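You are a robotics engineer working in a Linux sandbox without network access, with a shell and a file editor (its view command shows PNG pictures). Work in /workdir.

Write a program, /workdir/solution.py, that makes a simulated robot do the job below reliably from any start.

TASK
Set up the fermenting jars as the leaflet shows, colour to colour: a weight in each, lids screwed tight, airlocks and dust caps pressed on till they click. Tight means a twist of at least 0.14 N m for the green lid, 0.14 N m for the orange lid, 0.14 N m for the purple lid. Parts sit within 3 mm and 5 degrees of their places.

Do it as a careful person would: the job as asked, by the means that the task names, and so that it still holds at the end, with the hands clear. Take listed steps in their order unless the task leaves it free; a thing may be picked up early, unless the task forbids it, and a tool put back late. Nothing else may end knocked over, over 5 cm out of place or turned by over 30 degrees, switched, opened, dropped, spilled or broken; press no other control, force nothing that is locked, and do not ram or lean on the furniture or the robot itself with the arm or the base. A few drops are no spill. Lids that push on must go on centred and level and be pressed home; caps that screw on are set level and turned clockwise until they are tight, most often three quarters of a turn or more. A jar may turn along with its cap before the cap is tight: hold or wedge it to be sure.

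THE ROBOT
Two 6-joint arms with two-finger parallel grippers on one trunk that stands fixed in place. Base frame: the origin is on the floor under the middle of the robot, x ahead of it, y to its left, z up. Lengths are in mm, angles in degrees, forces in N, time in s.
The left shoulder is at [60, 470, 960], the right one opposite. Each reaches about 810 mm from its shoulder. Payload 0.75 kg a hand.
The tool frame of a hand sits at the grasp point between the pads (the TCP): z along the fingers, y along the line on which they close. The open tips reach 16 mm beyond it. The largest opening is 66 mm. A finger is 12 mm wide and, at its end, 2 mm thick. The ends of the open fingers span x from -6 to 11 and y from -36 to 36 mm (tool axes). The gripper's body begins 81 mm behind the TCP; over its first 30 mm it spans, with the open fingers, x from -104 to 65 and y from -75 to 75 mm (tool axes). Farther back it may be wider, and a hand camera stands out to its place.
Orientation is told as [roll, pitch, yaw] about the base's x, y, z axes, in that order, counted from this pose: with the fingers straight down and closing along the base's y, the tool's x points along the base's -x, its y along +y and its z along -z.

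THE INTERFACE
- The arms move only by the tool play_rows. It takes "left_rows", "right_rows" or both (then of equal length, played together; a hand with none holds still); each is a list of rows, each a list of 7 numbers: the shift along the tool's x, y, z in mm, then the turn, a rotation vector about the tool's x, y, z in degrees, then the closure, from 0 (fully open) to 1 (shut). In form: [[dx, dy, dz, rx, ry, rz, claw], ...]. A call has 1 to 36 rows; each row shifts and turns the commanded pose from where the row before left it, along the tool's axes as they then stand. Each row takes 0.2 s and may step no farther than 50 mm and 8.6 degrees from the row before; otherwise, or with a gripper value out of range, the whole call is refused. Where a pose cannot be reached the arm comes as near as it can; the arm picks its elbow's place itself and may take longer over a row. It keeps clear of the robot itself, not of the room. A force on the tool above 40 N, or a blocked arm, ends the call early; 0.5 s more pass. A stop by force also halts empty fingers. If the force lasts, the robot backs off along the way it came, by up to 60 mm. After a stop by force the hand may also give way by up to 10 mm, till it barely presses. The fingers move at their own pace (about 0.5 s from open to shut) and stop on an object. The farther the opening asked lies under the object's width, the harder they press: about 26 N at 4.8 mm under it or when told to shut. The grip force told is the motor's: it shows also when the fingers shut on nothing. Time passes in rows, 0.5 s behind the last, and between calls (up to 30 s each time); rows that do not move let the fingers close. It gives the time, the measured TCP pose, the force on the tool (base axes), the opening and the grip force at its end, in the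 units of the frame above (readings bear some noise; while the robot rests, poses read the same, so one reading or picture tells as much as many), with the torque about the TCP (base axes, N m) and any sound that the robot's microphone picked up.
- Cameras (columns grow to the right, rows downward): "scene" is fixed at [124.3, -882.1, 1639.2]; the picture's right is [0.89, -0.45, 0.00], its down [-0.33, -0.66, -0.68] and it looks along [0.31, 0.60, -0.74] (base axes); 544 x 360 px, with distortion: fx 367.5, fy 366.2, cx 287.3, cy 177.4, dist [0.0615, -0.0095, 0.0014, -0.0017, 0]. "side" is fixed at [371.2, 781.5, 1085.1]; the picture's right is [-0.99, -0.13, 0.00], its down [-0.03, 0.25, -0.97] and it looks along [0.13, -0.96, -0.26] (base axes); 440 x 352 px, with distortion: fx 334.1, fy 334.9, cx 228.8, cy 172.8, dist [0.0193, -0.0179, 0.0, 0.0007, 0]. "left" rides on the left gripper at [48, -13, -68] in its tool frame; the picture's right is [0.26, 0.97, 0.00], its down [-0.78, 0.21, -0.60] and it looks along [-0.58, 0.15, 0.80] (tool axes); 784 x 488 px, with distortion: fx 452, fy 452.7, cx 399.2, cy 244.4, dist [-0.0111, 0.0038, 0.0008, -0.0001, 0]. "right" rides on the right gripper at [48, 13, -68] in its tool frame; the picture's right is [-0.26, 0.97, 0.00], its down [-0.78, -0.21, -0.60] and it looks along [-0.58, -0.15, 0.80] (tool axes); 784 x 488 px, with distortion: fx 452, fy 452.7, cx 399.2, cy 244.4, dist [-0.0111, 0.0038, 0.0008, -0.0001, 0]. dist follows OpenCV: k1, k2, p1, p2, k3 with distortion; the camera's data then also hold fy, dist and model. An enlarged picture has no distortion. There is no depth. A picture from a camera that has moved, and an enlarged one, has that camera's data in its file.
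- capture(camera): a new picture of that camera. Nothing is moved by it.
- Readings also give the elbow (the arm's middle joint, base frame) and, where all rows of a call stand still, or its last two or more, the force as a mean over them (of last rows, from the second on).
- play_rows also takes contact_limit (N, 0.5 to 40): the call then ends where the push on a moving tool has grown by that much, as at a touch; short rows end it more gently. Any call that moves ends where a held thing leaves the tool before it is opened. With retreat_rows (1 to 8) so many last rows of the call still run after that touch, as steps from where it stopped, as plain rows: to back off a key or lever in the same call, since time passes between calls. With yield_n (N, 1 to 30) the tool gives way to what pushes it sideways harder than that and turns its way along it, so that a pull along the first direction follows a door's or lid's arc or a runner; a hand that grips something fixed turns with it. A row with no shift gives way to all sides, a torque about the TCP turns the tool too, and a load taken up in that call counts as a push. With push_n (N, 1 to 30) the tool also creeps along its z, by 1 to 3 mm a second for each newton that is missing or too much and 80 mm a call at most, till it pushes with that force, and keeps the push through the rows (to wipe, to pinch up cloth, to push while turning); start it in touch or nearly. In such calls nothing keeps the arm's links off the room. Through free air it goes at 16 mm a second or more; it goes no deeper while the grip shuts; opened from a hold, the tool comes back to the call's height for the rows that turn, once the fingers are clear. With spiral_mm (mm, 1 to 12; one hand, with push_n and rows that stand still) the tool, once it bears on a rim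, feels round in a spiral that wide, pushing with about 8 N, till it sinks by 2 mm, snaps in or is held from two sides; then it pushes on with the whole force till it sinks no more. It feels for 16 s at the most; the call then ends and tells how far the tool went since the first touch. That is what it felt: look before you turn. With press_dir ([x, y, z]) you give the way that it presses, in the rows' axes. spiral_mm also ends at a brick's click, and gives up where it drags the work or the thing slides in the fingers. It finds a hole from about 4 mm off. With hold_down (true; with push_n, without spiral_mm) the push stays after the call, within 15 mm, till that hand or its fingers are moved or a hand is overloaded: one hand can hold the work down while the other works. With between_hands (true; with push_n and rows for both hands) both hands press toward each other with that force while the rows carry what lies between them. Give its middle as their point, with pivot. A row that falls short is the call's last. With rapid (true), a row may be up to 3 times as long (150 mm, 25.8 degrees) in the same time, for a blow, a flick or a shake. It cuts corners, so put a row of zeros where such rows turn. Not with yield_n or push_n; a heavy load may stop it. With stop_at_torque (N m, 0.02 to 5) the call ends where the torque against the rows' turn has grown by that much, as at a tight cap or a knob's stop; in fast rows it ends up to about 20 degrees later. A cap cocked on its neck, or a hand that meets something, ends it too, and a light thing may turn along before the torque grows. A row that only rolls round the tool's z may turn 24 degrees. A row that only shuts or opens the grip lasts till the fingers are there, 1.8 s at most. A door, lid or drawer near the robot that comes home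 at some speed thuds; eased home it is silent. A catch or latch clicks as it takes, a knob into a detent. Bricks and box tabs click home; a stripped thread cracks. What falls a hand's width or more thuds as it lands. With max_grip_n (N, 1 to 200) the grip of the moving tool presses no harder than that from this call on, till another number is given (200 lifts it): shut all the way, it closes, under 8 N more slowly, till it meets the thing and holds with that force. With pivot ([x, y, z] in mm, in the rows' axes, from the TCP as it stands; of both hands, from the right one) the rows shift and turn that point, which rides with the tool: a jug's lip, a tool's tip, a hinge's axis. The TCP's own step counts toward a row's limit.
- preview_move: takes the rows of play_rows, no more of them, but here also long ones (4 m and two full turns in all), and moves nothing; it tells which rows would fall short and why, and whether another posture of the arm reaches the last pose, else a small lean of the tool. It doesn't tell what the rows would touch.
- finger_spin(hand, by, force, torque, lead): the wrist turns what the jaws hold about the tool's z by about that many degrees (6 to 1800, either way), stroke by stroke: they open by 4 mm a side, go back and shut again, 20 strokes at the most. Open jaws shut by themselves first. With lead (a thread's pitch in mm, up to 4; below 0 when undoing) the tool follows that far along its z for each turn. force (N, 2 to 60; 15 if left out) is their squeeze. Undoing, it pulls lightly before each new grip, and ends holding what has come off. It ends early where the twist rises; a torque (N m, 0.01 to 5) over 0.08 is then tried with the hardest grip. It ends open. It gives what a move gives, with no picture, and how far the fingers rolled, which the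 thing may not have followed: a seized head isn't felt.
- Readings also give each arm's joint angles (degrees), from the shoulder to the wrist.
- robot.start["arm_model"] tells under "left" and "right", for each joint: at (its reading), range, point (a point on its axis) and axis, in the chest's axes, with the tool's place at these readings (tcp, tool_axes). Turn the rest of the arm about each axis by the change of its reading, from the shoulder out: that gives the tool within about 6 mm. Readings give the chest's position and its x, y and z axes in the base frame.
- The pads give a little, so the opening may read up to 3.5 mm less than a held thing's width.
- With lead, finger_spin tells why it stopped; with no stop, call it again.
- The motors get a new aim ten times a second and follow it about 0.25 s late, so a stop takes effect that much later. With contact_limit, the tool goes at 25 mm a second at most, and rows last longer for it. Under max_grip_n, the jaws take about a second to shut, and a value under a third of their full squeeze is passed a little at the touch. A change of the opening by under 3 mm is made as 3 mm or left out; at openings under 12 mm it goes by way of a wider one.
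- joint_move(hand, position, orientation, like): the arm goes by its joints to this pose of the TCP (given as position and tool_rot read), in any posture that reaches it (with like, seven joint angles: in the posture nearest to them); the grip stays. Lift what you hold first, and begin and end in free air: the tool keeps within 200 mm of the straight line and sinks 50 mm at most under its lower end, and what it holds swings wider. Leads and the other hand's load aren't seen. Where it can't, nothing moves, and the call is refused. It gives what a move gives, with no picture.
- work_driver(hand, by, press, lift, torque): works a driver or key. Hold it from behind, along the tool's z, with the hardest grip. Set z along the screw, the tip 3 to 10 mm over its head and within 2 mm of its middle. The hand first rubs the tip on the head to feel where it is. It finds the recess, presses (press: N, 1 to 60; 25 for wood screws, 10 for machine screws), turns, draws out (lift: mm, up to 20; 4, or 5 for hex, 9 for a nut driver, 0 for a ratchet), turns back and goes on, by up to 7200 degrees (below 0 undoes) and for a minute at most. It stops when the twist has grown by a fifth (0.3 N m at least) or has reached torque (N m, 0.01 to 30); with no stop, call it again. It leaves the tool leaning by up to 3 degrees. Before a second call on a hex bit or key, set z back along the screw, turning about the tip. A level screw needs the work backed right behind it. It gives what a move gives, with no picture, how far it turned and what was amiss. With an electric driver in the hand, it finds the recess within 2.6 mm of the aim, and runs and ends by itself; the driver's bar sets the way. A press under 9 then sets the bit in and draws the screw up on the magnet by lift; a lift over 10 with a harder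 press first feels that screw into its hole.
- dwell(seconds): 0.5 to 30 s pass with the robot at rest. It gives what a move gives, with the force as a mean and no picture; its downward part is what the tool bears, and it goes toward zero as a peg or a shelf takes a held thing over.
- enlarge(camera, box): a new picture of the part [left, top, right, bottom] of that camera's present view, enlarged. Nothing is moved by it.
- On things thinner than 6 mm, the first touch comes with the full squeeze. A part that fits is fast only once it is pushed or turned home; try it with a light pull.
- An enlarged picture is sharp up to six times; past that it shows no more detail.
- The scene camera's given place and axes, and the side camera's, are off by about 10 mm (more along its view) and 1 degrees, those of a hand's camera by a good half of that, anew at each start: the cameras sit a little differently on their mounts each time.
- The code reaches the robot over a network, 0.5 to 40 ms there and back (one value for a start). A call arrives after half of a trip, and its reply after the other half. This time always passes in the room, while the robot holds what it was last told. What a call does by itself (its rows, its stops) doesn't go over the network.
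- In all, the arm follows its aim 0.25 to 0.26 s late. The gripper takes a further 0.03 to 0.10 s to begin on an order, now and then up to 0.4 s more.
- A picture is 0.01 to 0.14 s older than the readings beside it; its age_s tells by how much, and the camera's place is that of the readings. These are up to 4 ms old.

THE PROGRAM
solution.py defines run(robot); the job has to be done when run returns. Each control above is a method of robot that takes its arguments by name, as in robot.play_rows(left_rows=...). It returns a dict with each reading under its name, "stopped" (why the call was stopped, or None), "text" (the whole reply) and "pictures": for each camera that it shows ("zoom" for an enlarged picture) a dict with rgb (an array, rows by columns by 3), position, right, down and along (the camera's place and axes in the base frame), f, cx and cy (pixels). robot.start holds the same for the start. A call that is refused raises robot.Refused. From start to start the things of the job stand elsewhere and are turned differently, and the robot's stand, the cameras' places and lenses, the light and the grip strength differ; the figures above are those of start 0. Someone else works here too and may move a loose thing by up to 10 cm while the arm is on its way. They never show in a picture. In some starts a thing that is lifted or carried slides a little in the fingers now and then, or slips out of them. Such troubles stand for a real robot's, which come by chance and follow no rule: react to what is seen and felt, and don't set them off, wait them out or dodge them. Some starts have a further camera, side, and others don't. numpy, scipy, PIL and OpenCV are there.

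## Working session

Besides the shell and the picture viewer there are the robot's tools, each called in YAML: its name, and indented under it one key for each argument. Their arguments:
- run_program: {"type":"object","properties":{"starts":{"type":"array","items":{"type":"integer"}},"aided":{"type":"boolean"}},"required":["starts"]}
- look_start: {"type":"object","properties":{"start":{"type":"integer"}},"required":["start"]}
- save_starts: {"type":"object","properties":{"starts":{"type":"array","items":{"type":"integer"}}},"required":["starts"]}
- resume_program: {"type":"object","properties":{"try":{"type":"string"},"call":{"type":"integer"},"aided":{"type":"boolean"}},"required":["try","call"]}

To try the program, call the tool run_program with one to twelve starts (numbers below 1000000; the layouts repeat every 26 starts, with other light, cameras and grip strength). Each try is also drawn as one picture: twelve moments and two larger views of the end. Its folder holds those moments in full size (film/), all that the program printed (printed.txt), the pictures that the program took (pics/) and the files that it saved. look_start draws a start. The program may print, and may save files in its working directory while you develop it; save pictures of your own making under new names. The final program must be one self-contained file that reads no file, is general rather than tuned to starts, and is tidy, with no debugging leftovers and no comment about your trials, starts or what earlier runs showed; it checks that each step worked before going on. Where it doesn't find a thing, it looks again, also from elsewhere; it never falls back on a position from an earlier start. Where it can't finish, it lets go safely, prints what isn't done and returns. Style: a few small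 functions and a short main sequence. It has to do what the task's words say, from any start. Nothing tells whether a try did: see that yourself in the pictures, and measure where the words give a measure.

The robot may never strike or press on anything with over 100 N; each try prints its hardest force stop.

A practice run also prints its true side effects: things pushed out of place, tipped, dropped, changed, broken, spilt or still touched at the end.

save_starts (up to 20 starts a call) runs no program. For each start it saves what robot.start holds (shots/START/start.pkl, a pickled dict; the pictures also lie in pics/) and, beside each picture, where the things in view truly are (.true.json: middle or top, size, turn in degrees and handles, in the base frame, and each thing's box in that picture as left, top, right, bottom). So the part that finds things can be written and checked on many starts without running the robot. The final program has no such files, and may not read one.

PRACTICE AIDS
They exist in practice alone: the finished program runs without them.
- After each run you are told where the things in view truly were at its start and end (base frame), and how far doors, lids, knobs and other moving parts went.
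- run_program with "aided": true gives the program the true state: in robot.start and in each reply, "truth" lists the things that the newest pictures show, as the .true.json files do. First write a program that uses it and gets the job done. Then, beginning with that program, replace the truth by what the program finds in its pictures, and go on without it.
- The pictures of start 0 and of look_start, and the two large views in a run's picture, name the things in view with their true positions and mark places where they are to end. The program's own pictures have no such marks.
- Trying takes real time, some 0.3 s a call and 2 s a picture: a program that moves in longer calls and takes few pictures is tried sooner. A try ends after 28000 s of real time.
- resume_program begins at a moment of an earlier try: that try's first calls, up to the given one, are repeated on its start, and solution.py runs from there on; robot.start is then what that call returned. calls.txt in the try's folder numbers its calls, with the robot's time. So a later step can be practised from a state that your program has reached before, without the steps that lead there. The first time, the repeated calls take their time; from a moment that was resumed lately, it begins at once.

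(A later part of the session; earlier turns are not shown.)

resume_program:
  try: "014_start18"
  call: 310
  aided: true

```text
start 18: the program ran to its end; ended at 447 s after 33 calls; force stops 0; side effects: none; picture: runs/016_start18/film.png
truly, at the start (base frame, mm): jar holder middle [622.0, -60.0, 755.0], turned -110.0 degrees; cabbage jar middle [555.0, 330.0, 795.0], turned -74.0 degrees; pickle weight middle [465.0, 37.0, 753.0], turned -67.0 degrees; carrot jar middle [687.0, 194.0, 795.0], turned -91.0 degrees; pickle weight middle [446.0, -56.0, 753.0], turned -109.0 degrees; beetroot jar middle [533.0, 172.0, 795.0], turned -84.0 degrees; pickle weight middle [419.0, -138.0, 753.0], turned -84.0 degrees; green lid middle [547.0, -361.0, 754.0], turned -110.0 degrees; green airlock middle [700.0, -353.0, 782.0], turned -102.0 degrees; green dust cap middle [348.0, 194.0, 749.0], turned -86.0 degrees; orange lid middle [589.0, -270.0, 754.0], turned -90.0 degrees; orange airlock middle [686.0, -416.0, 782.0], turned -102.0 degrees; orange dust cap middle [461.0, 124.0, 749.0], turned -89.0 degrees; purple lid middle [369.0, -214.0, 754.0], turned -100.0 degrees; purple airlock middle [714.0, -289.0, 782.0], turned -102.0 degrees; purple dust cap middle [459.0, 265.0, 749.0], turned -100.0 degrees
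truly, at the end (base frame, mm): jar holder middle [324.0, -63.0, 755.0], turned -90.0 degrees; cabbage jar middle [324.0, 33.0, 801.0], turned -118.0 degrees; pickle weight middle [465.0, 37.0, 753.0], turned -67.0 degrees; carrot jar middle [323.0, -64.0, 801.0], turned -131.0 degrees; pickle weight middle [323.0, -160.0, 841.0], turned -171.0 degrees; beetroot jar middle [323.0, -159.0, 801.0], turned 170.0 degrees; pickle weight middle [419.0, -138.0, 753.0], turned -84.0 degrees; green lid middle [547.0, -361.0, 754.0], turned -110.0 degrees; green airlock middle [699.0, -354.0, 782.0], turned -102.0 degrees; green dust cap middle [348.0, 194.0, 749.0], turned -86.0 degrees; orange lid middle [589.0, -270.0, 754.0], turned -90.0 degrees; orange airlock middle [686.0, -417.0, 782.0], turned -102.0 degrees; orange dust cap middle [461.0, 124.0, 749.0], turned -89.0 degrees; purple lid middle [323.0, -159.0, 857.0], turned -175.0 degrees; purple airlock middle [323.0, -159.0, 893.0], turned -66.0 degrees; purple dust cap middle [323.0, -159.0, 925.0], turned -143.0 degrees
```

```bash
cd /workdir && tail -6 runs/016_start18/log.txt | sed 's/the arm would meet the robot/body/g'; rm tmp/s.png; python3 - <<'E'
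import cv2,glob,numpy as np
a=cv2.imread(glob.glob('/workdir/runs/015_start18/pics/366_side.png')[0]); b=cv2.imread(sorted(glob.glob('/workdir/runs/016_start18/pics/*scene.png'))[-1])
cv2.imwrite('/workdir/tmp/s.png',np.hstack([cv2.resize(a,None,fx=500/a.shape[0],fy=500/a.shape[0]),cv2.resize(b,None,fx=500/b.shape[0],fy=500/b.shape[0])]))
E
```

```text
0 45 0 [(220, 820, 'body'), (245, 820, 'body'), (270, 820, 'body'), (295, 760, 'body'), (320, 'ok')]
20 45 0 [(220, 820, 'body'), (245, 820, 'body'), (270, 820, 'body'), (295, 760, 'body'), (320, 'ok')]
40 45 0 [(220, 830, 'body'), (245, 820, 'body'), (270, 810, 'body'), (295, 'ok'), (320, 'ok')]
0 30 0 [(220, 810, 'body'), (245, 800, 'body'), (270, 790, 'body'), (295, 'ok'), (320, 'ok')]
0 0 0 [(220, 760, 'body'), (245, 'ok'), (270, 'ok'), (295, 'ok'), (320, 'ok')]
60 40 0 [(220, 830, 'body'), (245, 810, 'body'), (270, 840, "the arm can't take that pose"), (295, 'ok'), (320, 830, "the arm can't take that pose")]
```

View /workdir/tmp/s.png

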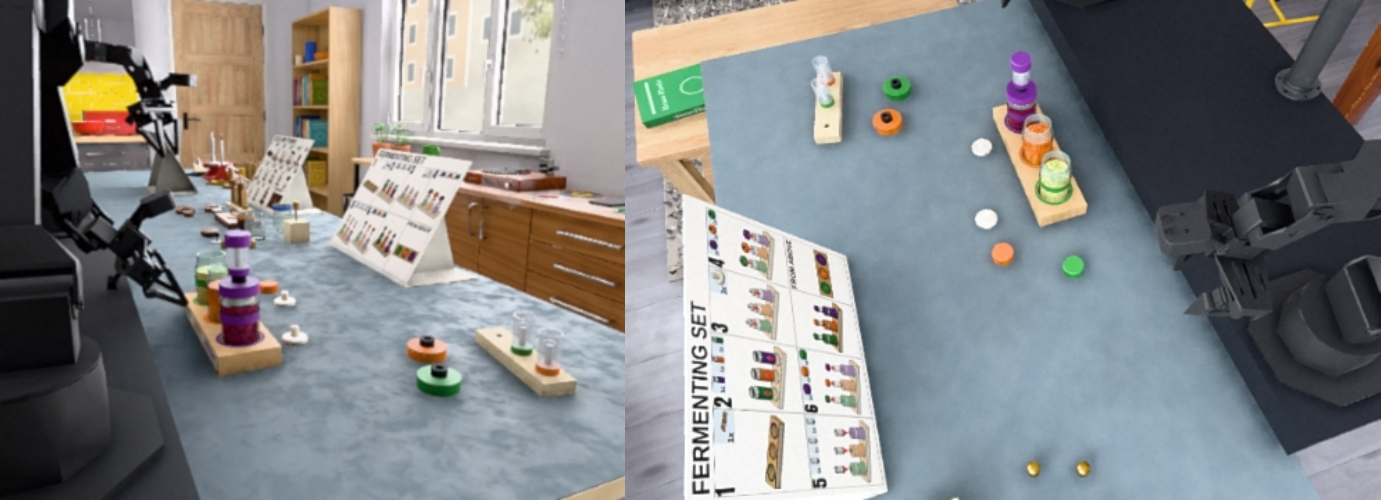

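```bash
cd /workdir && ls -la . dev tools && cat dev/core1.py
```

```text
.:
total 56
drwxr-xr-x  9 agent agent 4096 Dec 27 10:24 .
drwxr-xr-x 22 root  root  4096 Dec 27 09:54 ..
-rwxr-xr-x  1 agent agent   44 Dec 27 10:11 build.sh
drwxr-xr-x  2 agent agent 4096 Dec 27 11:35 dev
drwxr-xr-x  2 agent agent 4096 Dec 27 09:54 pics
drwxr-xr-x 19 agent agent 4096 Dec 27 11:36 runs
drwxr-xr-x 28 agent agent 4096 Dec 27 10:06 shots
-rw-r--r--  1 agent agent 9060 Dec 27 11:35 solution.py
drwxr-xr-x  3 agent agent 4096 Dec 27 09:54 start0
drwxr-xr-x  2 agent agent 4096 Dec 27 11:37 tmp
drwxr-xr-x  2 agent agent 4096 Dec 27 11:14 tools

dev:
total 84
drwxr-xr-x 2 agent agent 4096 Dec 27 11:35 .
drwxr-xr-x 9 agent agent 4096 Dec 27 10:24 ..
-rw-r--r-- 1 agent agent 8339 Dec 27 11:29 core1.py
-rw-r--r-- 1 agent agent 1304 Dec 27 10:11 e1.py
-rw-r--r-- 1 agent agent 1741 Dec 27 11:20 e10.py
-rw-r--r-- 1 agent agent  559 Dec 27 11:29 e11.py
-rw-r--r-- 1 agent agent  721 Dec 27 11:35 e12.py
-rw-r--r-- 1 agent agent  872 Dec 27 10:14 e2.py
-rw-r--r-- 1 agent agent 1333 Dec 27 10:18 e3.py
-rw-r--r-- 1 agent agent  872 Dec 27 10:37 e4.py
-rw-r--r-- 1 agent agent  668 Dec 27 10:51 e5.py
-rw-r--r-- 1 agent agent 1153 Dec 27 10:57 e6.py
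-rw-r--r-- 1 agent agent 1215 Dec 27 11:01 e7.py
-rw-r--r-- 1 agent agent 1285 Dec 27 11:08 e8.py
-rw-r--r-- 1 agent agent  518 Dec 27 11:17 e9.py
-rw-r--r-- 1 agent agent 2953 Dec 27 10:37 lib0.py
-rw-r--r-- 1 agent agent 8925 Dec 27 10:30 vis0.py

tools:
total 68
drwxr-xr-x 2 agent agent 4096 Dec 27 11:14 .
drwxr-xr-x 9 agent agent 4096 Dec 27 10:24 ..
-rw-r--r-- 1 agent agent 2848 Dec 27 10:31 ba.py
-rw-r--r-- 1 agent agent 1118 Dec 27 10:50 dumpcal.py
-rw-r--r-- 1 agent agent 2505 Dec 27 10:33 errmodel.py
-rw-r--r-- 1 agent agent 2462 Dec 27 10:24 finger0.py
-rw-r--r-- 1 agent agent 4006 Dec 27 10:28 finger1.py
-rw-r--r-- 1 agent agent 1384 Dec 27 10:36 fric.py
-rw-r--r-- 1 agent agent 1250 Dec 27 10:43 fric2.py
-rw-r--r-- 1 agent agent  746 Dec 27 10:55 fric3.py
-rw-r--r-- 1 agent agent  936 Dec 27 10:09 kin.py
-rw-r--r-- 1 agent agent 1625 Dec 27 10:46 layouts.py
-rwxr-xr-x 1 agent agent  146 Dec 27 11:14 lg.sh
-rw-r--r-- 1 agent agent 1632 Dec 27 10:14 ov.py
-rw-r--r-- 1 agent agent 1165 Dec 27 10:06 overview.py
-rw-r--r-- 1 agent agent 3239 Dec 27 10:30 pnp.py
-rw-r--r-- 1 agent agent  842 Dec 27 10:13 sheet.py
import numpy as np, pickle, cv2
from scipy.spatial.transform import Rotation
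np.set_printoptions(precision=1,suppress=True,linewidth=220)
def rot(v): return cv2.Rodrigues(np.radians(np.array(v,float)))[0]
def rotvec(R): return np.degrees(Rotation.from_matrix(R).as_rotvec())
def frame(p=(0,0,0),R=np.eye(3)):
    T=np.eye(4); T[:3,:3]=R; T[:3,3]=p; return T
def inv(T): return frame(-T[:3,:3].T@T[:3,3],T[:3,:3].T)
def apply(T,X): return X@T[:3,:3].T+T[:3,3]
def nudge(T,x): return frame(T[:3,3]+x[:3],rot(x[3:])@T[:3,:3])
def diff(A,B): return np.r_[A[:3,3]-B[:3,3],rotvec(A[:3,:3]@B[:3,:3].T)]
R0=np.diag([-1.,1.,-1.])
def att(az,tilt=0,roll=0): return rot([0,0,az])@rot([0,-tilt,0])@R0@rot([0,0,roll])
LINKS=[(0,0,0),(0,0,0),(59.55,0,300),(0,0,200),(0,0,100),(0,0,104.7)]
STIFF=np.radians([43,250,227,78,80,10.4])
def say(*a): print(*a,file=open('log.txt','a'))
LOG=[]; MOVES=[]
def truth(r,name): return [t for t in r['truth'] if t['name']==name]
class Arm:
    def __init__(s,robot,side,cal):
        s.robot,s.side,s.sign=robot,side,(-1 if side=='left' else 1); s.shoulder=frame([60,-470*s.sign,960])
        s.axes=np.array([(0,0,s.sign),(0,1,0),(0,1,0),(0,0,s.sign),(0,1,0),(0,0,s.sign)],float)
        x=cal['x']; s.zero=x[:6]; s.base=nudge(s.shoulder,x[6:12]); s.mount=nudge(np.eye(4),x[12:18])@cal['M']
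        s.read(robot.start); s.cmd=s.q.copy(); s.g=1-s.gap/66 if s.gf<3 else 1.; s.g=float(np.clip(s.g,0,1)); s.bias=np.zeros(6); s.band=np.array([.18,.6,.4,.18,.14,.3]); s.load=0
    def chain(s,q):
        T=np.eye(4); out=[]
        for off,ax,a in zip(LINKS,s.axes,q):
            T=T@frame(off,rot(ax*a)); out.append(T)
        return out+[T@frame([0,0,95])]
    def fk(s,q): return s.chain(q)[-1]
    def jac(s,q):
        C=s.chain(q); A=[T[:3,:3]@a for T,a in zip(C,s.axes)]
        return np.array([np.r_[np.cross(a,C[-1][:3,3]-T[:3,3])/1000,a] for T,a in zip(C,A)]).T
    def ik(s,T,near):
        w=T[:3,3]-199.7*T[:3,2]; r=np.hypot(*w[:2]); a,b=305.85,300; c=(w@w-a*a-b*b)/(2*a*b)
        if c>.995: raise ValueError(f'out of reach {np.linalg.norm(w)}')
        e=np.arccos(c); az=np.degrees(np.arctan2(w[1],w[0])); q2=np.degrees(np.arctan2(r,w[2])-np.arctan2(b*np.sin(e),a+b*c))-11.227; q4=np.degrees(e)+11.227
        R=(rot([0,0,az])@rot([0,q2+q4,0])).T@T[:3,:3]; out=[]
        for k in(1,-1):
            q=np.r_[s.sign*az,q2,q4,np.degrees([s.sign*np.arctan2(k*R[1,2],k*R[0,2]),k*np.arccos(np.clip(R[2,2],-1,1)),s.sign*np.arctan2(k*R[2,1],-k*R[2,0])])]
            out.append(near+(q-near+180)%360-180)
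        return min(out,key=lambda q:np.abs(q-near).sum())
    def true(s,q): return s.base@s.fk(q+s.zero)
    def joints(s,T,near=None): return s.ik(inv(s.base)@T,(s.q if near is None else near)+s.zero)-s.zero
    def read(s,r):
        h=s.side; s.r=r; q=np.array(r[h+'_joint angles'])[[0,1,3,4,5,6]]
        T=frame(r[h+'_position'],Rotation.from_euler('xyz',r[h+'_tool_rot'],degrees=True).as_matrix()@R0)
        J=s.jac(q)*np.r_[[17.45]*3,[1]*3][:,None]
        s.q=q+np.linalg.lstsq(np.vstack([J,np.eye(6)]),np.r_[diff(T,s.shoulder@s.fk(q)),np.zeros(6)],rcond=None)[0]
        s.T=s.true(s.q); s.p=s.T[:3,3]; s.F=np.array(r.get(h+'_mean force',r[h+'_contact_force'])); s.M=np.array(r[h+'_moment']); s.gap=r[h+'_finger_gap']; s.gf=r[h+'_grasp_force']
    def az(s,p): d=np.array(p[:2])-s.shoulder[:2,3]; return np.degrees(np.arctan2(d[1],d[0]))
    def note(s,r,tag,goal=None):
        s.read(r)
        extra=[l for l in r['text'].split('\n') if not l.startswith(('left_','right_','time','chest','left joints','right joints'))]
        MOVES.append(dict(tag=tag,side=s.side,q=s.q,cmd=s.cmd.copy(),T=s.T,F=s.F,M=s.M,r={k:v for k,v in r.items() if k!='pictures'})); pickle.dump(MOVES,open('moves.pkl','wb'))
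        say(f"{r['time']:.0f} {s.side[0]} {tag} p{s.p}",'' if goal is None else f'e{diff(s.T,goal)}',f"dq{np.round((s.cmd-s.q)*10).astype(int)} F{np.round(s.F).astype(int)} M{np.round(s.M*100).astype(int)} g{s.gap}/{s.gf:.0f}",r['stopped'] or '',extra or '')
        return r
    def jump(s,T,near=None):
        q=s.joints(T,near); C=s.shoulder@s.fk(q); s.cmd=q
        o=Rotation.from_matrix(C[:3,:3]@R0).as_euler('xyz',degrees=True)
        return s.note(s.robot.joint_move(hand=s.side,position=C[:3,3].tolist(),orientation=o.tolist(),like=[*q[:2],0,*q[2:]]),'jump',T)
    def rows(s,Q):
        out=[]
        for q in Q:
            D=inv(s.fk(s.cmd))@s.fk(q); out.append([*map(float,D[:3,3]),*map(float,rotvec(D[:3,:3])),s.g]); s.cmd=np.array(q)
        return out
    def play(s,Q,tag='',goal=None,**k):
        rows=s.rows(Q)
        for i in range(0,len(rows),36):
            r=s.robot.play_rows(**{s.side+'_rows':rows[i:i+36]},**k)
            if r['stopped']: break
        return s.note(r,tag,goal)
    def sag(s,q):
        C=s.chain(q); P=[T[:3,3] for T in C]
        masses=[(2,P[1]*.2+P[2]*.8,.8),(3,(P[2]+P[3])/2,.32),(4,(P[3]+P[4])/2,.41),(5,(P[4]+P[5])/2,.12),(6,apply(C[-1],np.array([-10,0,-105.])),.55)]
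        return np.array([sum(np.cross(c-T[:3,3],[0,0,9.81*m])@T[:3,:3]@a for k,c,m in masses if k>i)/1000 for i,(T,a) in enumerate(zip(C,s.axes))])/STIFF
    def push(s,q,F): return s.jac(q)[:3].T@np.array(F,float)/STIFF
    def aim(s,q,d,F=(0,0,0)): return q+.77*s.sag(q)+s.band*np.tanh(d/.2)+s.push(q,np.array(F,float)+[0,0,s.load])+s.bias
    def follow(s,Q,tag,goal=None,F=(0,0,0),rest=2,**k):
        Q=np.array(Q); d=np.diff(np.vstack([s.q,Q]),axis=0); d[-1]=Q[-1]-(Q[-5] if len(Q)>4 else s.q); A=[s.aim(q,e,F) for q,e in zip(Q,d)]
        out=[]; prev=s.cmd
        for a in A:
            D=diff(s.fk(a),s.fk(prev)); n=int(max(np.linalg.norm(D[:3])/45,np.linalg.norm(D[3:])/8.2,np.abs(a-prev).max()/8))+1
            if np.abs(a-prev)[:5].max()<.01: n=int(abs(a-prev)[5]/23)+1
            out+=list(np.linspace(prev,a,n+1)[1:]); prev=a
        return s.play(out+[prev]*rest,tag,goal,**k)
    def line(s,T,step=25,tag='line',**k):
        D=diff(T,s.T); n=int(max(np.linalg.norm(D[:3])/step,np.linalg.norm(D[3:])/min(6,step/3)))+1; Q=[s.q]
        if n>2: n=int(n*1.4)
        for t in np.arange(1,n+1)/n: Q.append(s.joints(nudge(s.T,D*(t if n<3 else (1-np.cos(np.pi*t))/2)),Q[-1]))
        s.goal=T; return s.follow(Q[1:],tag,T,**k)
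    def swing(s,T,near=None,tag='swing',**k):
        q=s.joints(T,near); n=int(np.max(np.abs(q-s.q)/[3.5,4,5,7,6,7]))+2; s.goal=T
        return s.follow([s.q+(q-s.q)*(1-np.cos(np.pi*t))/2 for t in np.arange(1,n+1)/n],tag,T,**k)
    def settle(s,T=None,tol=.7,n=6):
        T=s.goal if T is None else T
        for i in range(n):
            e=diff(s.T,T)
            if np.hypot(*e[:2])<tol and abs(e[2])<tol*3 and np.hypot(*e[3:5])<tol: return
            q=s.joints(T)
            if i: s.bias+=np.clip(.3*(q-s.q),-.1,.1)
            s.follow([q],'settle',T)
    def grip(s,gap,n=2,**k):
        s.g=float(np.clip(1-gap/66,0,1)); return s.play([s.cmd]*n,'grip',**k)
    def up(s,dz,**k): return s.line(nudge(s.goal,np.array([0,0,dz,0,0,0.])),**k)
    def show(s,*names,cam=None,box=None):
        r=s.snap(' '.join(names),cam,box)
        for t in r['truth']:
            if any(n in t['name'] for n in names): say('   TRUTH',t['name'],t['centre'],'yaw',t['yaw'],'tilt',t['tilt'],t['foot_top_z'])
        return r
    def snap(s,tag='',cam=None,box=None):
        r=s.robot.capture(camera=cam or s.side) if box is None else s.robot.enlarge(camera=cam or s.side,box=[int(b) for b in box])
        pic=list(r['pictures'].values())[0]
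        LOG.append(dict(tag=tag,side=s.side,cam=cam or s.side,pic=pic,q=s.q,T=s.T,M=s.mount,gap=s.gap,truth=r.get('truth'),time=s.r['time'])); pickle.dump(LOG,open('log.pkl','wb'))
        return r
def arms(robot,start):
    C=pickle.load(open('/workdir/tmp/cal.pkl','rb')); return [Arm(robot,h,C[start,h]) for h in('left','right')]
PAD=np.array([2.5,0,10.])
def at(p,R,pad=PAD): return frame(np.array(p,float)-R@pad,R)
def tell(A,*names):
    for t in A.r.get('truth',[]):
        if any(n in t['name'] for n in names): say('   truth',t['name'],t['centre'],'yaw',t['yaw'],'tilt',t['tilt'])
def resumed(robot,run,start=18):
    L,R=arms(robot,start); M=pickle.load(open(f'/workdir/runs/{run}/moves.pkl','rb')); t=robot.start['time']
    for A in(L,R):
        V=[m for m in M if m['side']==A.side and m['r']['time']<=t+.05]
        if V: A.cmd=V[-1]['cmd']
        A.goal=A.T
    return L,R
```

```bash
cd /workdir && cat dev/vis0.py && cat tools/pnp.py tools/ba.py
```

```text
import numpy as np, cv2
from scipy.spatial.transform import Rotation
from scipy.ndimage import map_coordinates
np.set_printoptions(precision=2,suppress=True,linewidth=200)
def rot(v): return Rotation.from_rotvec(np.radians(v)).as_matrix()
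def rotvec(R): return np.degrees(Rotation.from_matrix(R).as_rotvec())
def frame(p=(0,0,0),R=np.eye(3)):
    T=np.eye(4); T[:3,:3]=R; T[:3,3]=p; return T
def inv(T): return frame(-T[:3,:3].T@T[:3,3],T[:3,:3].T)
def apply(T,X): return X@T[:3,:3].T+T[:3,3]
def nudge(T,x): return frame(T[:3,3]+x[:3],rot(x[3:])@T[:3,:3])
R0=np.diag([-1.,1.,-1.])
def mount(side):
    s=1 if side=='left' else -1
    R=np.array([[.256*s,.9667,0],[-.7757,.2055*s,-.5967],[-.5768,.1527*s,.8024]]).T
    return frame([47.55,-12.46*s,-68.07],Rotation.from_matrix(R).as_matrix())
SIG=dict(green=np.array([-.5,1,-.5]),purple=np.array([.5,-1,.5]),orange=np.array([.6,0,-.6]),white=np.array([.6,.2,-.1]),light=np.ones(3)/3,
  cabbage=np.array([.3,.7,-1]),beet=np.array([1,-1,0.]),carrot=np.array([.6,0,-.6]),wood=np.array([1,0,-1.]))
class View:
    def __init__(s,pic):
        s.pic=pic; s.rgb=cv2.GaussianBlur(pic['rgb'].astype(np.float32),(0,0),.8)
        s.T=frame(pic['position'],Rotation.from_matrix(np.array([pic['right'],pic['down'],pic['along']]).T).as_matrix())
        s.free=np.ones(s.rgb.shape[:2],np.uint8); s.grads={}
    def px(s,P):
        pic=s.pic; z=np.maximum(P[...,2],1); x=P[...,0]/z; y=P[...,1]/z
        k1,k2,p1,p2=pic.get('dist',np.zeros(5))[:4]; r=np.minimum(x*x+y*y,3); k=1+k1*r+k2*r*r
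        x,y=x*k+2*p1*x*y+p2*(r+2*x*x),y*k+p1*(r+2*y*y)+2*p2*x*y
        return np.stack([x*pic['f']+pic['cx'],y*pic.get('fy',pic['f'])+pic['cy']],-1)
    def seen(s,u):
        h,w=s.free.shape; x=np.round(u[...,0]).astype(int); y=np.round(u[...,1]).astype(int)
        return (x>2)&(y>2)&(x<w-3)&(y<h-3)&(s.free[y.clip(0,h-1),x.clip(0,w-1)]>0)
    def hide_fingers(s,M,gap):
        for k in(-1,1):
            X=np.array([[7.4,0,16],[-2.4,0,16],[7.4,2.1,16],[-2.4,2.1,16],[-21,4,-36],[-21,28,-36],[13.6,15,-14],[17,30,-18],[22,36,-36],[22,4,-36]])
            X=np.c_[X[:,0],k*(X[:,1]+gap/2),X[:,2]]
            hull=cv2.convexHull(np.int32(s.px(apply(inv(M),X)).clip(-3000,3000))); cv2.fillPoly(s.free,[hull],0); cv2.polylines(s.free,[hull],True,0,9)
# an edge set: rows of point(3), tangent(3), outward(3), signal(3)
def pack(X,T,O,sig): return np.hstack([X,*[np.broadcast_to(a,X.shape) for a in(T,O,sig)]])
def arc(c,r,z,part,sig,n=24,at=(0,0),trim=.12):
    d=c[:2]-at; b=np.arctan2(d[1],d[0]); al=np.arccos(min(r/np.hypot(*d),1))
    lo,hi=dict(near=(-al+trim,al-trim),far=(al+trim,2*np.pi-al-trim),all=(0,2*np.pi))[part]
    if hi<=lo: return np.zeros((0,12))
    n=max(2,int(n*(hi-lo)/np.pi)); a=b+lo+(hi-lo)*(np.arange(n)+.5)/n; e=np.c_[np.cos(a),np.sin(a),0*a]
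    return pack(e*r+[*at,z],np.cross([0,0,1],e),e,sig)
def flanks(c,r,z0,z1,sig,n=4):
    if np.hypot(*c[:2])<r*1.3: return np.zeros((0,12))
    b=np.arctan2(c[1],c[0]); al=np.arccos(r/np.hypot(*c[:2])); a=np.repeat([b-al,b+al],n); e=np.c_[np.cos(a),np.sin(a),0*a]
    return pack(e*r+np.outer(np.tile(z0+(z1-z0)*(np.arange(n)+.5)/n,2),[0,0,1]),[0,0,1],e,sig)
def line(a,b,out,sig,n=12):
    a,b=np.array(a,float),np.array(b,float); return pack(a+np.outer((np.arange(n)+.5)/n,b-a),b-a,out,sig)
def drum(c,r,z0,z1,sig,n=24,m=3,rt=None):
    return np.vstack([arc(c,rt or r,z1,'far' if c[2]>z1 else 'near',sig,n),arc(c,r,z0,'near' if c[2]>z0 else 'far',sig,n),flanks(c,r,z0,z1,sig,m)])
def clear_of(E,c,r,z0,z1):
    X=E[:,:3]; t=np.linspace(0,1,60)[1:,None,None]**3; P=X+t*(c-X)
    return E[~((np.hypot(P[...,0],P[...,1])<r)&(P[...,2]>z0)&(P[...,2]<z1)).any(0)]
D=dict(lid_r=30,lid_h=17,gr_r=11.5,gr_h=28,cap_r=19.5,cap_h=16.5,cap_tr=18,cap_th=18,w_r=21,w_h=5.5,w_tr=19.5,w_th=7,pitch=95,ring_o=37,ring_i=31.8,
  band_r=30.2,band0=52,band1=68,veg_r=26,veg0=4,veg1=80,col_r=16,col0=16,col1=24,wb_r=20,wb_z=0,holder_h=30,lid_b=0,lid_br=30)
def lid(c,col):
    s=SIG[col]
    rim=clear_of(np.vstack([arc(c,D['lid_r'],D['lid_h'],'far',s),arc(c,D['lid_br'],D['lid_b'],'near',s),flanks(c,D['lid_r'],0,D['lid_h'],s,3),arc(c,D['lid_r'],D['lid_h'],'near',SIG['light']*.7)]),c,D['gr_r']+1.5,D['lid_h'],D['gr_h']+1.5)
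    return np.vstack([rim,drum(c,D['gr_r'],D['lid_h'],D['gr_h'],-s,14,2)])
def cap(c,col):
    s=SIG[col]; el=np.arctan2(c[2]-18,np.hypot(*c[:2]))
    far=(D['cap_r'],D['cap_h']) if el>np.pi/4 else (D['cap_tr'],D['cap_th'])
    return np.vstack([arc(c,*far,'far',s),arc(c,D['cap_r'],0,'near',s),flanks(c,D['cap_r'],0,D['cap_h'],s,3)])
def weight(c,col=None):
    s=SIG['white']; el=np.arctan2(c[2]-7,np.hypot(*c[:2]))
    far=(D['w_r'],D['w_h']) if el>np.pi/4 else (D['w_tr'],D['w_th'])
    return clear_of(np.vstack([arc(c,*far,'far',s),arc(c,D['wb_r'],D['wb_z'],'near',s)]),c,9,6,28)
def holder(c,col=None):
    E=[]; h=D['holder_h']
    for k,col in enumerate(('green','orange','purple')):
        at=np.array([(k-1)*D['pitch'],0]); s=SIG[col] if col!='orange' else np.array([1,-1.3,.3])*1.5
        E.append(arc(c,D['ring_o'],h,'all',s,14,at))
    w=SIG['wood']
    for sx in(-1,1):
        z=0 if c[0]*sx>150 else h; 
        if z: E.append(line([sx*150,-45,z],[sx*150,45,z],[sx,0,0],w,8))
        z=0 if c[1]*sx>47.5 else h
        if z: E.append(line([-145,sx*47.5,z],[145,sx*47.5,z],[0,sx,0],w,20))
    return np.vstack(E)
VEG=dict(green='cabbage',orange='carrot',purple='beet')
def jar(c,col):
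    s=SIG[VEG[col]]; b=dict(green=np.array([-1,.8,0.]),purple=np.array([-.3,-.5,1.]),orange=SIG['orange'])[col]
    E=[flanks(c,D['veg_r'],D['veg0'],D['band0']-14,s,6),arc(c,D['veg_r'],D['veg0'],'near',s,16),arc(c,D['veg_r'],D['veg1'],'far' if c[2]>D['veg1'] else 'near',s,16),flanks(c,D['band_r'],D['band0'],D['band1'],b,4)]
    if col!='orange': E+=[arc(c,D['band_r'],D['band0'],'near',b if c[2]>D['band0'] else -b,20),arc(c,D['band_r'],D['band1'],'near',-b if c[2]>D['band1'] else b,20)]
    return np.vstack(E)
def airlock(c,col):
    s=SIG[col] if col!='orange' else np.array([1,-1.,0])
    return np.vstack([arc(c,D['col_r'],D['col0'],'near',s,16),flanks(c,D['col_r'],D['col0'],D['col1'],s,3),arc(c,D['col_r'],D['col1'],'near',-s,16),arc(c,D['col_r'],D['col1'],'far',s,10)])
def fingers(gap):
    E=[]
    for k in(-1,1):
        f=lambda x,y,z:[x,k*(y+gap/2),z]; s=-SIG['light']
        E+=[line(f(7.7,2.7,14.4),f(12.3,12.4,-8),[1,0,0],s,12),line(f(5.6,0,15.92),f(-.6,0,15.92),[0,-k,0],s,8),line(f(-3.1,.2,13.9),f(-15.9,3.76,-22),[-1,-k,0],s,12)]
    return np.vstack(E)
def place(view,T,E):
    """T: thing in camera frame -> pixels, outward normals"""
    u=view.px(apply(T,E[:,:3])); d=view.px(apply(T,E[:,:3]+E[:,3:6]*1e-3))-u; o=view.px(apply(T,E[:,:3]+E[:,6:9]*1e-3))-u
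    n=np.c_[-d[:,1],d[:,0]]; n/=np.linalg.norm(n,axis=1)[:,None]+1e-12
    return u,n*np.sign((n*o).sum(1))[:,None]
def measure(view,T,E,reach,floor=2.):
    u,n=place(view,T,E); ts=np.arange(-reach-1.5,reach+1.6,.5); P=(u[:,None]+ts[None,:,None]*n[:,None]).astype(np.float32)
    v=(cv2.remap(view.rgb,P[...,0],P[...,1],cv2.INTER_LINEAR,borderMode=cv2.BORDER_REPLICATE)*E[:,None,9:]).sum(2)
    d=(v[:,:-4]-v[:,4:])/2; ts=ts[2:-2]; i=(d*(1-.4*np.abs(ts)/reach))[:,1:-1].argmax(1)+1; k=np.arange(len(u))
    a,b,c=d[k,i-1],d[k,i],d[k,i+1]; off=ts[i]+.5*np.clip((a-c)/(2*(a-2*b+c)-1e-9),-1,1); e=u+off[:,None]*n
    vis=view.seen(u)&(apply(T,E[:,:3])[:,2]>10)
    return e,n,np.clip(b/floor-.7,0,1)*(vis&view.seen(e)),vis
def slide(view,T,E,reach):
    u,n=place(view,T,E); vis=view.seen(u)
    if vis.sum()<10: return np.zeros(2),0
    u,n,S=u[vis],n[vis],E[vis,9:]
    if 'g' not in view.grads:
        im=cv2.GaussianBlur(view.rgb,(0,0),3); view.grads['g']=np.stack([cv2.Sobel(im,-1,1,0),cv2.Sobel(im,-1,0,1)],-1)/8*view.free[...,None,None]
    G=view.grads['g']; h,w=view.free.shape; r=np.arange(-reach,reach+1,3); sh=np.stack(np.meshgrid(r,r),-1).reshape(-1,2)
    U=np.round(u[None]+sh[:,None]).astype(int); g=G[U[...,1].clip(0,h-1),U[...,0].clip(0,w-1)]
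    sc=(np.clip(-np.einsum('skcd,kc,kd->sk',g,S,n)/4,-.5,1)*view.seen(U)).mean(1); return sh[sc.argmax()],sc.max()
def solve(f,x,sigma,scale,its=3):
    for _ in range(its):
        r,w=f(x); J=np.array([(f(x+1e-3*v)[0]-r)/1e-3 for v in np.eye(len(x))]).T; w=w/(1+(r/scale)**2)/max(scale/2,.5)**2
        H=J.T@(J*w[:,None])+np.diag(np.array(sigma,float)**-2); x=x-np.linalg.solve(H,J.T@(w*r)+x/np.array(sigma,float)**2)
    return x,H
def shape_of(t):
    n=t['name']; col={'cabbage':'green','carrot':'orange','beetroot':'purple'}.get(n.split()[0],n.split()[0])
    f={'holder':holder,'jar':jar,'weight':weight,'lid':lid,'airlock':airlock,'cap':cap}[n.split()[-1]]
    return f,col,frame([*t['centre'][:2],t['foot_top_z'][0]],rot([0,0,t['yaw']]))
def draw(im,view,T,E,col=(255,0,0)):
    if len(E)==0: return
    u,n=place(view,T,E)
    for p,v in zip(u,view.seen(u)&(apply(T,E[:,:3])[:,2]>10)):
        if v: cv2.circle(im,tuple(np.int32(p*16)),18,col,-1,cv2.LINE_AA,4)
import sys,pickle,glob; sys.path.insert(0,'/workdir/dev')
from vis0 import *
def fit_mount(view,side,gap):
    M0=mount(side); E=fingers(gap); u,n=place(view,inv(M0),E)
    g=cv2.GaussianBlur(np.minimum(view.rgb.mean(2),110),(0,0),4); gx,gy=cv2.Sobel(g,-1,1,0),cv2.Sobel(g,-1,0,1)
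    S=np.stack(np.meshgrid(*[np.arange(-15,15.1,1.5)]*3),-1).reshape(-1,3)
    U=np.round(view.px(apply(inv(M0),E[None,:,:3]-S[:,None]))).astype(int); x=U[...,0].clip(0,783); y=U[...,1].clip(0,487)
    x=np.r_[S[(gx[y,x]*n[:,0]+gy[y,x]*n[:,1]).mean(1).argmax()],0,0,0]
    for reach in(12,6,3,2):
        e,n,w,vis=measure(view,inv(nudge(M0,x)),E,reach)
        x,H=solve(lambda x:(((view.px(apply(inv(nudge(M0,x)),E[:,:3]))-e)*n).sum(1),w),x,[6,6,8,.6,.6,.6],reach/3)
    return nudge(M0,x),x
def fit_cam(view,things,T0):
    items=[]
    for f,col,W in things:
        C=inv(T0)@W; c=inv(C)[:3,3]
        if np.linalg.norm(c)>560 or C[2,3]<40: continue
        E=f(c,col); u,_=place(view,C,E)
        if view.seen(u).mean()<.25: continue
        items.append((f,col,W))
    # rotation search
    cands=[]
    for f,col,W in items:
        if f in(airlock,): continue
        C=inv(T0)@W; E=f(inv(C)[:3,3],col); sh,sc=slide(view,C,E,75); X=apply(W,E[:,:3]).mean(0)
        if sc>.3: cands.append((X,view.px(apply(inv(T0),X))+sh,sc))
    if len(cands)<2: return None
    X=np.array([c[0] for c in cands]); U=np.array([c[1] for c in cands]); w=np.repeat([c[2] for c in cands],2); x=np.zeros(6)
    for sc in(40,20,10,6): x,_=solve(lambda x:((view.px(apply(inv(nudge(T0,x)),X))-U).ravel(),w*3),x,[10,10,10,4,4,4],sc)
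    for reach in(16,10,6,4,3,2):
        T=nudge(T0,x); obs=[]
        for f,col,W in items:
            C=inv(T)@W; E=f(inv(C)[:3,3],col); e,n,w,vis=measure(view,C,E,reach); obs.append((apply(W,E[:,:3]),e,n,w,vis))
        X,e,n,w,vis=[np.concatenate(a) for a in zip(*obs)]
        fn=lambda x:(((view.px(apply(inv(nudge(T0,x)),X))-e)*n).sum(1),w)
        x,H=solve(fn,x,[20,20,20,6,6,6],reach/3)
    r,_=fn(x); return nudge(T0,x),x,((np.abs(r)<1.5)*(w>0)).sum()/vis.sum(),items,np.sqrt(np.diag(np.linalg.inv(H)))
def load(run):
    out=[]; Ms={}
    L=pickle.load(open(run+'/log.pkl','rb'))
    for side in('left','right'):
        xs=[fit_mount(View(e['pic']),side,e['gap'])[1] for e in L if e['side']==side and e['tag']=='cal'][:6]
        Ms[side]=nudge(mount(side),np.median(xs,0)); print(side,np.median(xs,0),np.std(xs,0))
    for e in L:
        if e['tag']!='cal': continue
        v=View(e['pic']); M=Ms[e['side']]; v.hide_fingers(M,e['gap']); T0=frame(e['p'],e['R'])@M
        r=fit_cam(v,[shape_of(t) for t in e['truth']],T0); out.append((e,v,M,r))
    return out
if __name__=='__main__':
    out=load(sys.argv[1]); ims=[]
    for e,v,M,r in out:
        im=e['pic']['rgb'].copy()
        if r:
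            T,x,q,items,sd=r; tool=T@inv(M); print(e['side'][0],e['q'][[0,1,3,4,5,6]],'dp',tool[:3,3]-e['p'],'dr',x[3:],'dr_tool',e['R'].T@x[3:],round(q,2),len(items))
            for f,col,W in items: C=inv(T)@W; draw(im,v,C,f(inv(C)[:3,3],col))
        ims.append(im)
    ims=[ims[int(i)] for i in sys.argv[2].split(',')]
    cv2.imwrite('/workdir/tmp/s.png',np.vstack([np.hstack(ims[i:i+2]) for i in range(0,len(ims),2)])[:,:,::-1])
import sys; sys.path.insert(0,'/workdir/tools')
from pnp import *
runs=sys.argv[1:]
views=[]; objs={}
for ri,run in enumerate(runs):
    for e,v,M,r in load(run):
        if not r or r[2]<.55: continue
        v.grads={}; v.pic={k:a for k,a in v.pic.items() if k!='rgb'}; e={k:a for k,a in e.items() if k!='pic'}
        its=[]
        for f,col,W in r[3]:
            key=(ri,f.__name__,col,int(W[0,3]),int(W[1,3])); objs.setdefault(key,[W,np.zeros(3),len(objs)]); its.append((f,col,key))
        views.append(dict(e=e,v=v,M=M,T0=frame(e['p'],e['R'])@M,x=r[1].copy(),its=its,run=ri))
KEYS=dict(lid=['lid_r','lid_h','gr_r','gr_h','lid_br'],cap=['cap_r','cap_h','cap_tr'],weight=['w_r','w_h','w_tr','wb_r'],holder=['pitch','ring_o'],jar=['band_r','band0','band1','veg_r','veg0','veg1'],airlock=['col_r','col0','col1'])
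names=[k for a in KEYS.values() for k in a]; nd=len(names); no=len(objs)*3; N=nd+no+6*len(views)
def Wof(key,o): W=objs[key][0]; return nudge(W,np.array([o[0],o[1],0,0,0,o[2]]))
for reach in(6,5,4,3,3,2,2):
    H=np.zeros((N,N)); g=np.zeros(N); stat={}
    for vi,V in enumerate(views):
        v=V['v']
        for f,col,key in V['its']:
            o=objs[key][1]; C=inv(nudge(V['T0'],V['x']))@Wof(key,o); c=inv(C)[:3,3]; E=f(c,col); e,n,w,vis=measure(v,C,E,reach)
            fn=lambda x,o,E:((v.px(apply(inv(nudge(V['T0'],x))@Wof(key,o),E[:,:3]))-e)*n).sum(1)
            r=fn(V['x'],o,E); 
            if (np.abs(r)<2)[vis&(w>0)].sum()<.5*vis.sum() and reach<4: continue
            J=[(fn(V['x']+1e-3*a,o,E)-r)/1e-3 for a in np.eye(6)]+[(fn(V['x'],o+1e-3*a,E)-r)/1e-3 for a in np.eye(3)]
            for k in KEYS[f.__name__]:
                D[k]+=1e-3; E2=f(c,col); D[k]-=1e-3; J.append((fn(V['x'],o,E2)-r)/1e-3 if E2.shape==E.shape else 0*r)
            J=np.array(J).T; idx=np.r_[nd+no+6*vi+np.arange(6),nd+3*objs[key][2]+np.arange(3),[names.index(k) for k in KEYS[f.__name__]]]
            w2=w/(1+(r/(reach/4))**2)/.5**2; H[np.ix_(idx,idx)]+=J.T@(J*w2[:,None]); g[idx]+=J.T@(w2*r); stat.setdefault((f.__name__,col),[]).extend(np.abs(r[w>0]))
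    x=np.r_[np.zeros(nd),np.concatenate([o[1] for o in objs.values()]),np.concatenate([V['x'] for V in views])]
    sig=np.r_[np.full(nd,2.),np.tile([.15,.15,.2],len(objs)),np.tile([20,20,20,6,6,6],len(views))]
    Hh=H+np.diag(sig**-2); dx=-np.linalg.solve(Hh,g+x/sig**2)
    for k,d in zip(names,dx): D[k]+=d
    for o in objs.values(): o[1]+=dx[nd+3*o[2]:nd+3*o[2]+3]
    for vi,V in enumerate(views): V['x']+=dx[nd+no+6*vi:nd+no+6*vi+6]
print({k:round(float(D[k]),2) for k in names}); print({k:round(float(np.median(a)),2) for k,a in stat.items()})
Cv=np.linalg.inv(Hh)
out=[dict(e=V['e'],M=V['M'],T=nudge(V['T0'],V['x']),run=V['run'],cov=Cv[nd+no+6*vi:nd+no+6*vi+6,nd+no+6*vi:nd+no+6*vi+6]) for vi,V in enumerate(views)]
pickle.dump(out,open('/workdir/tmp/ba.pkl','wb'))
```

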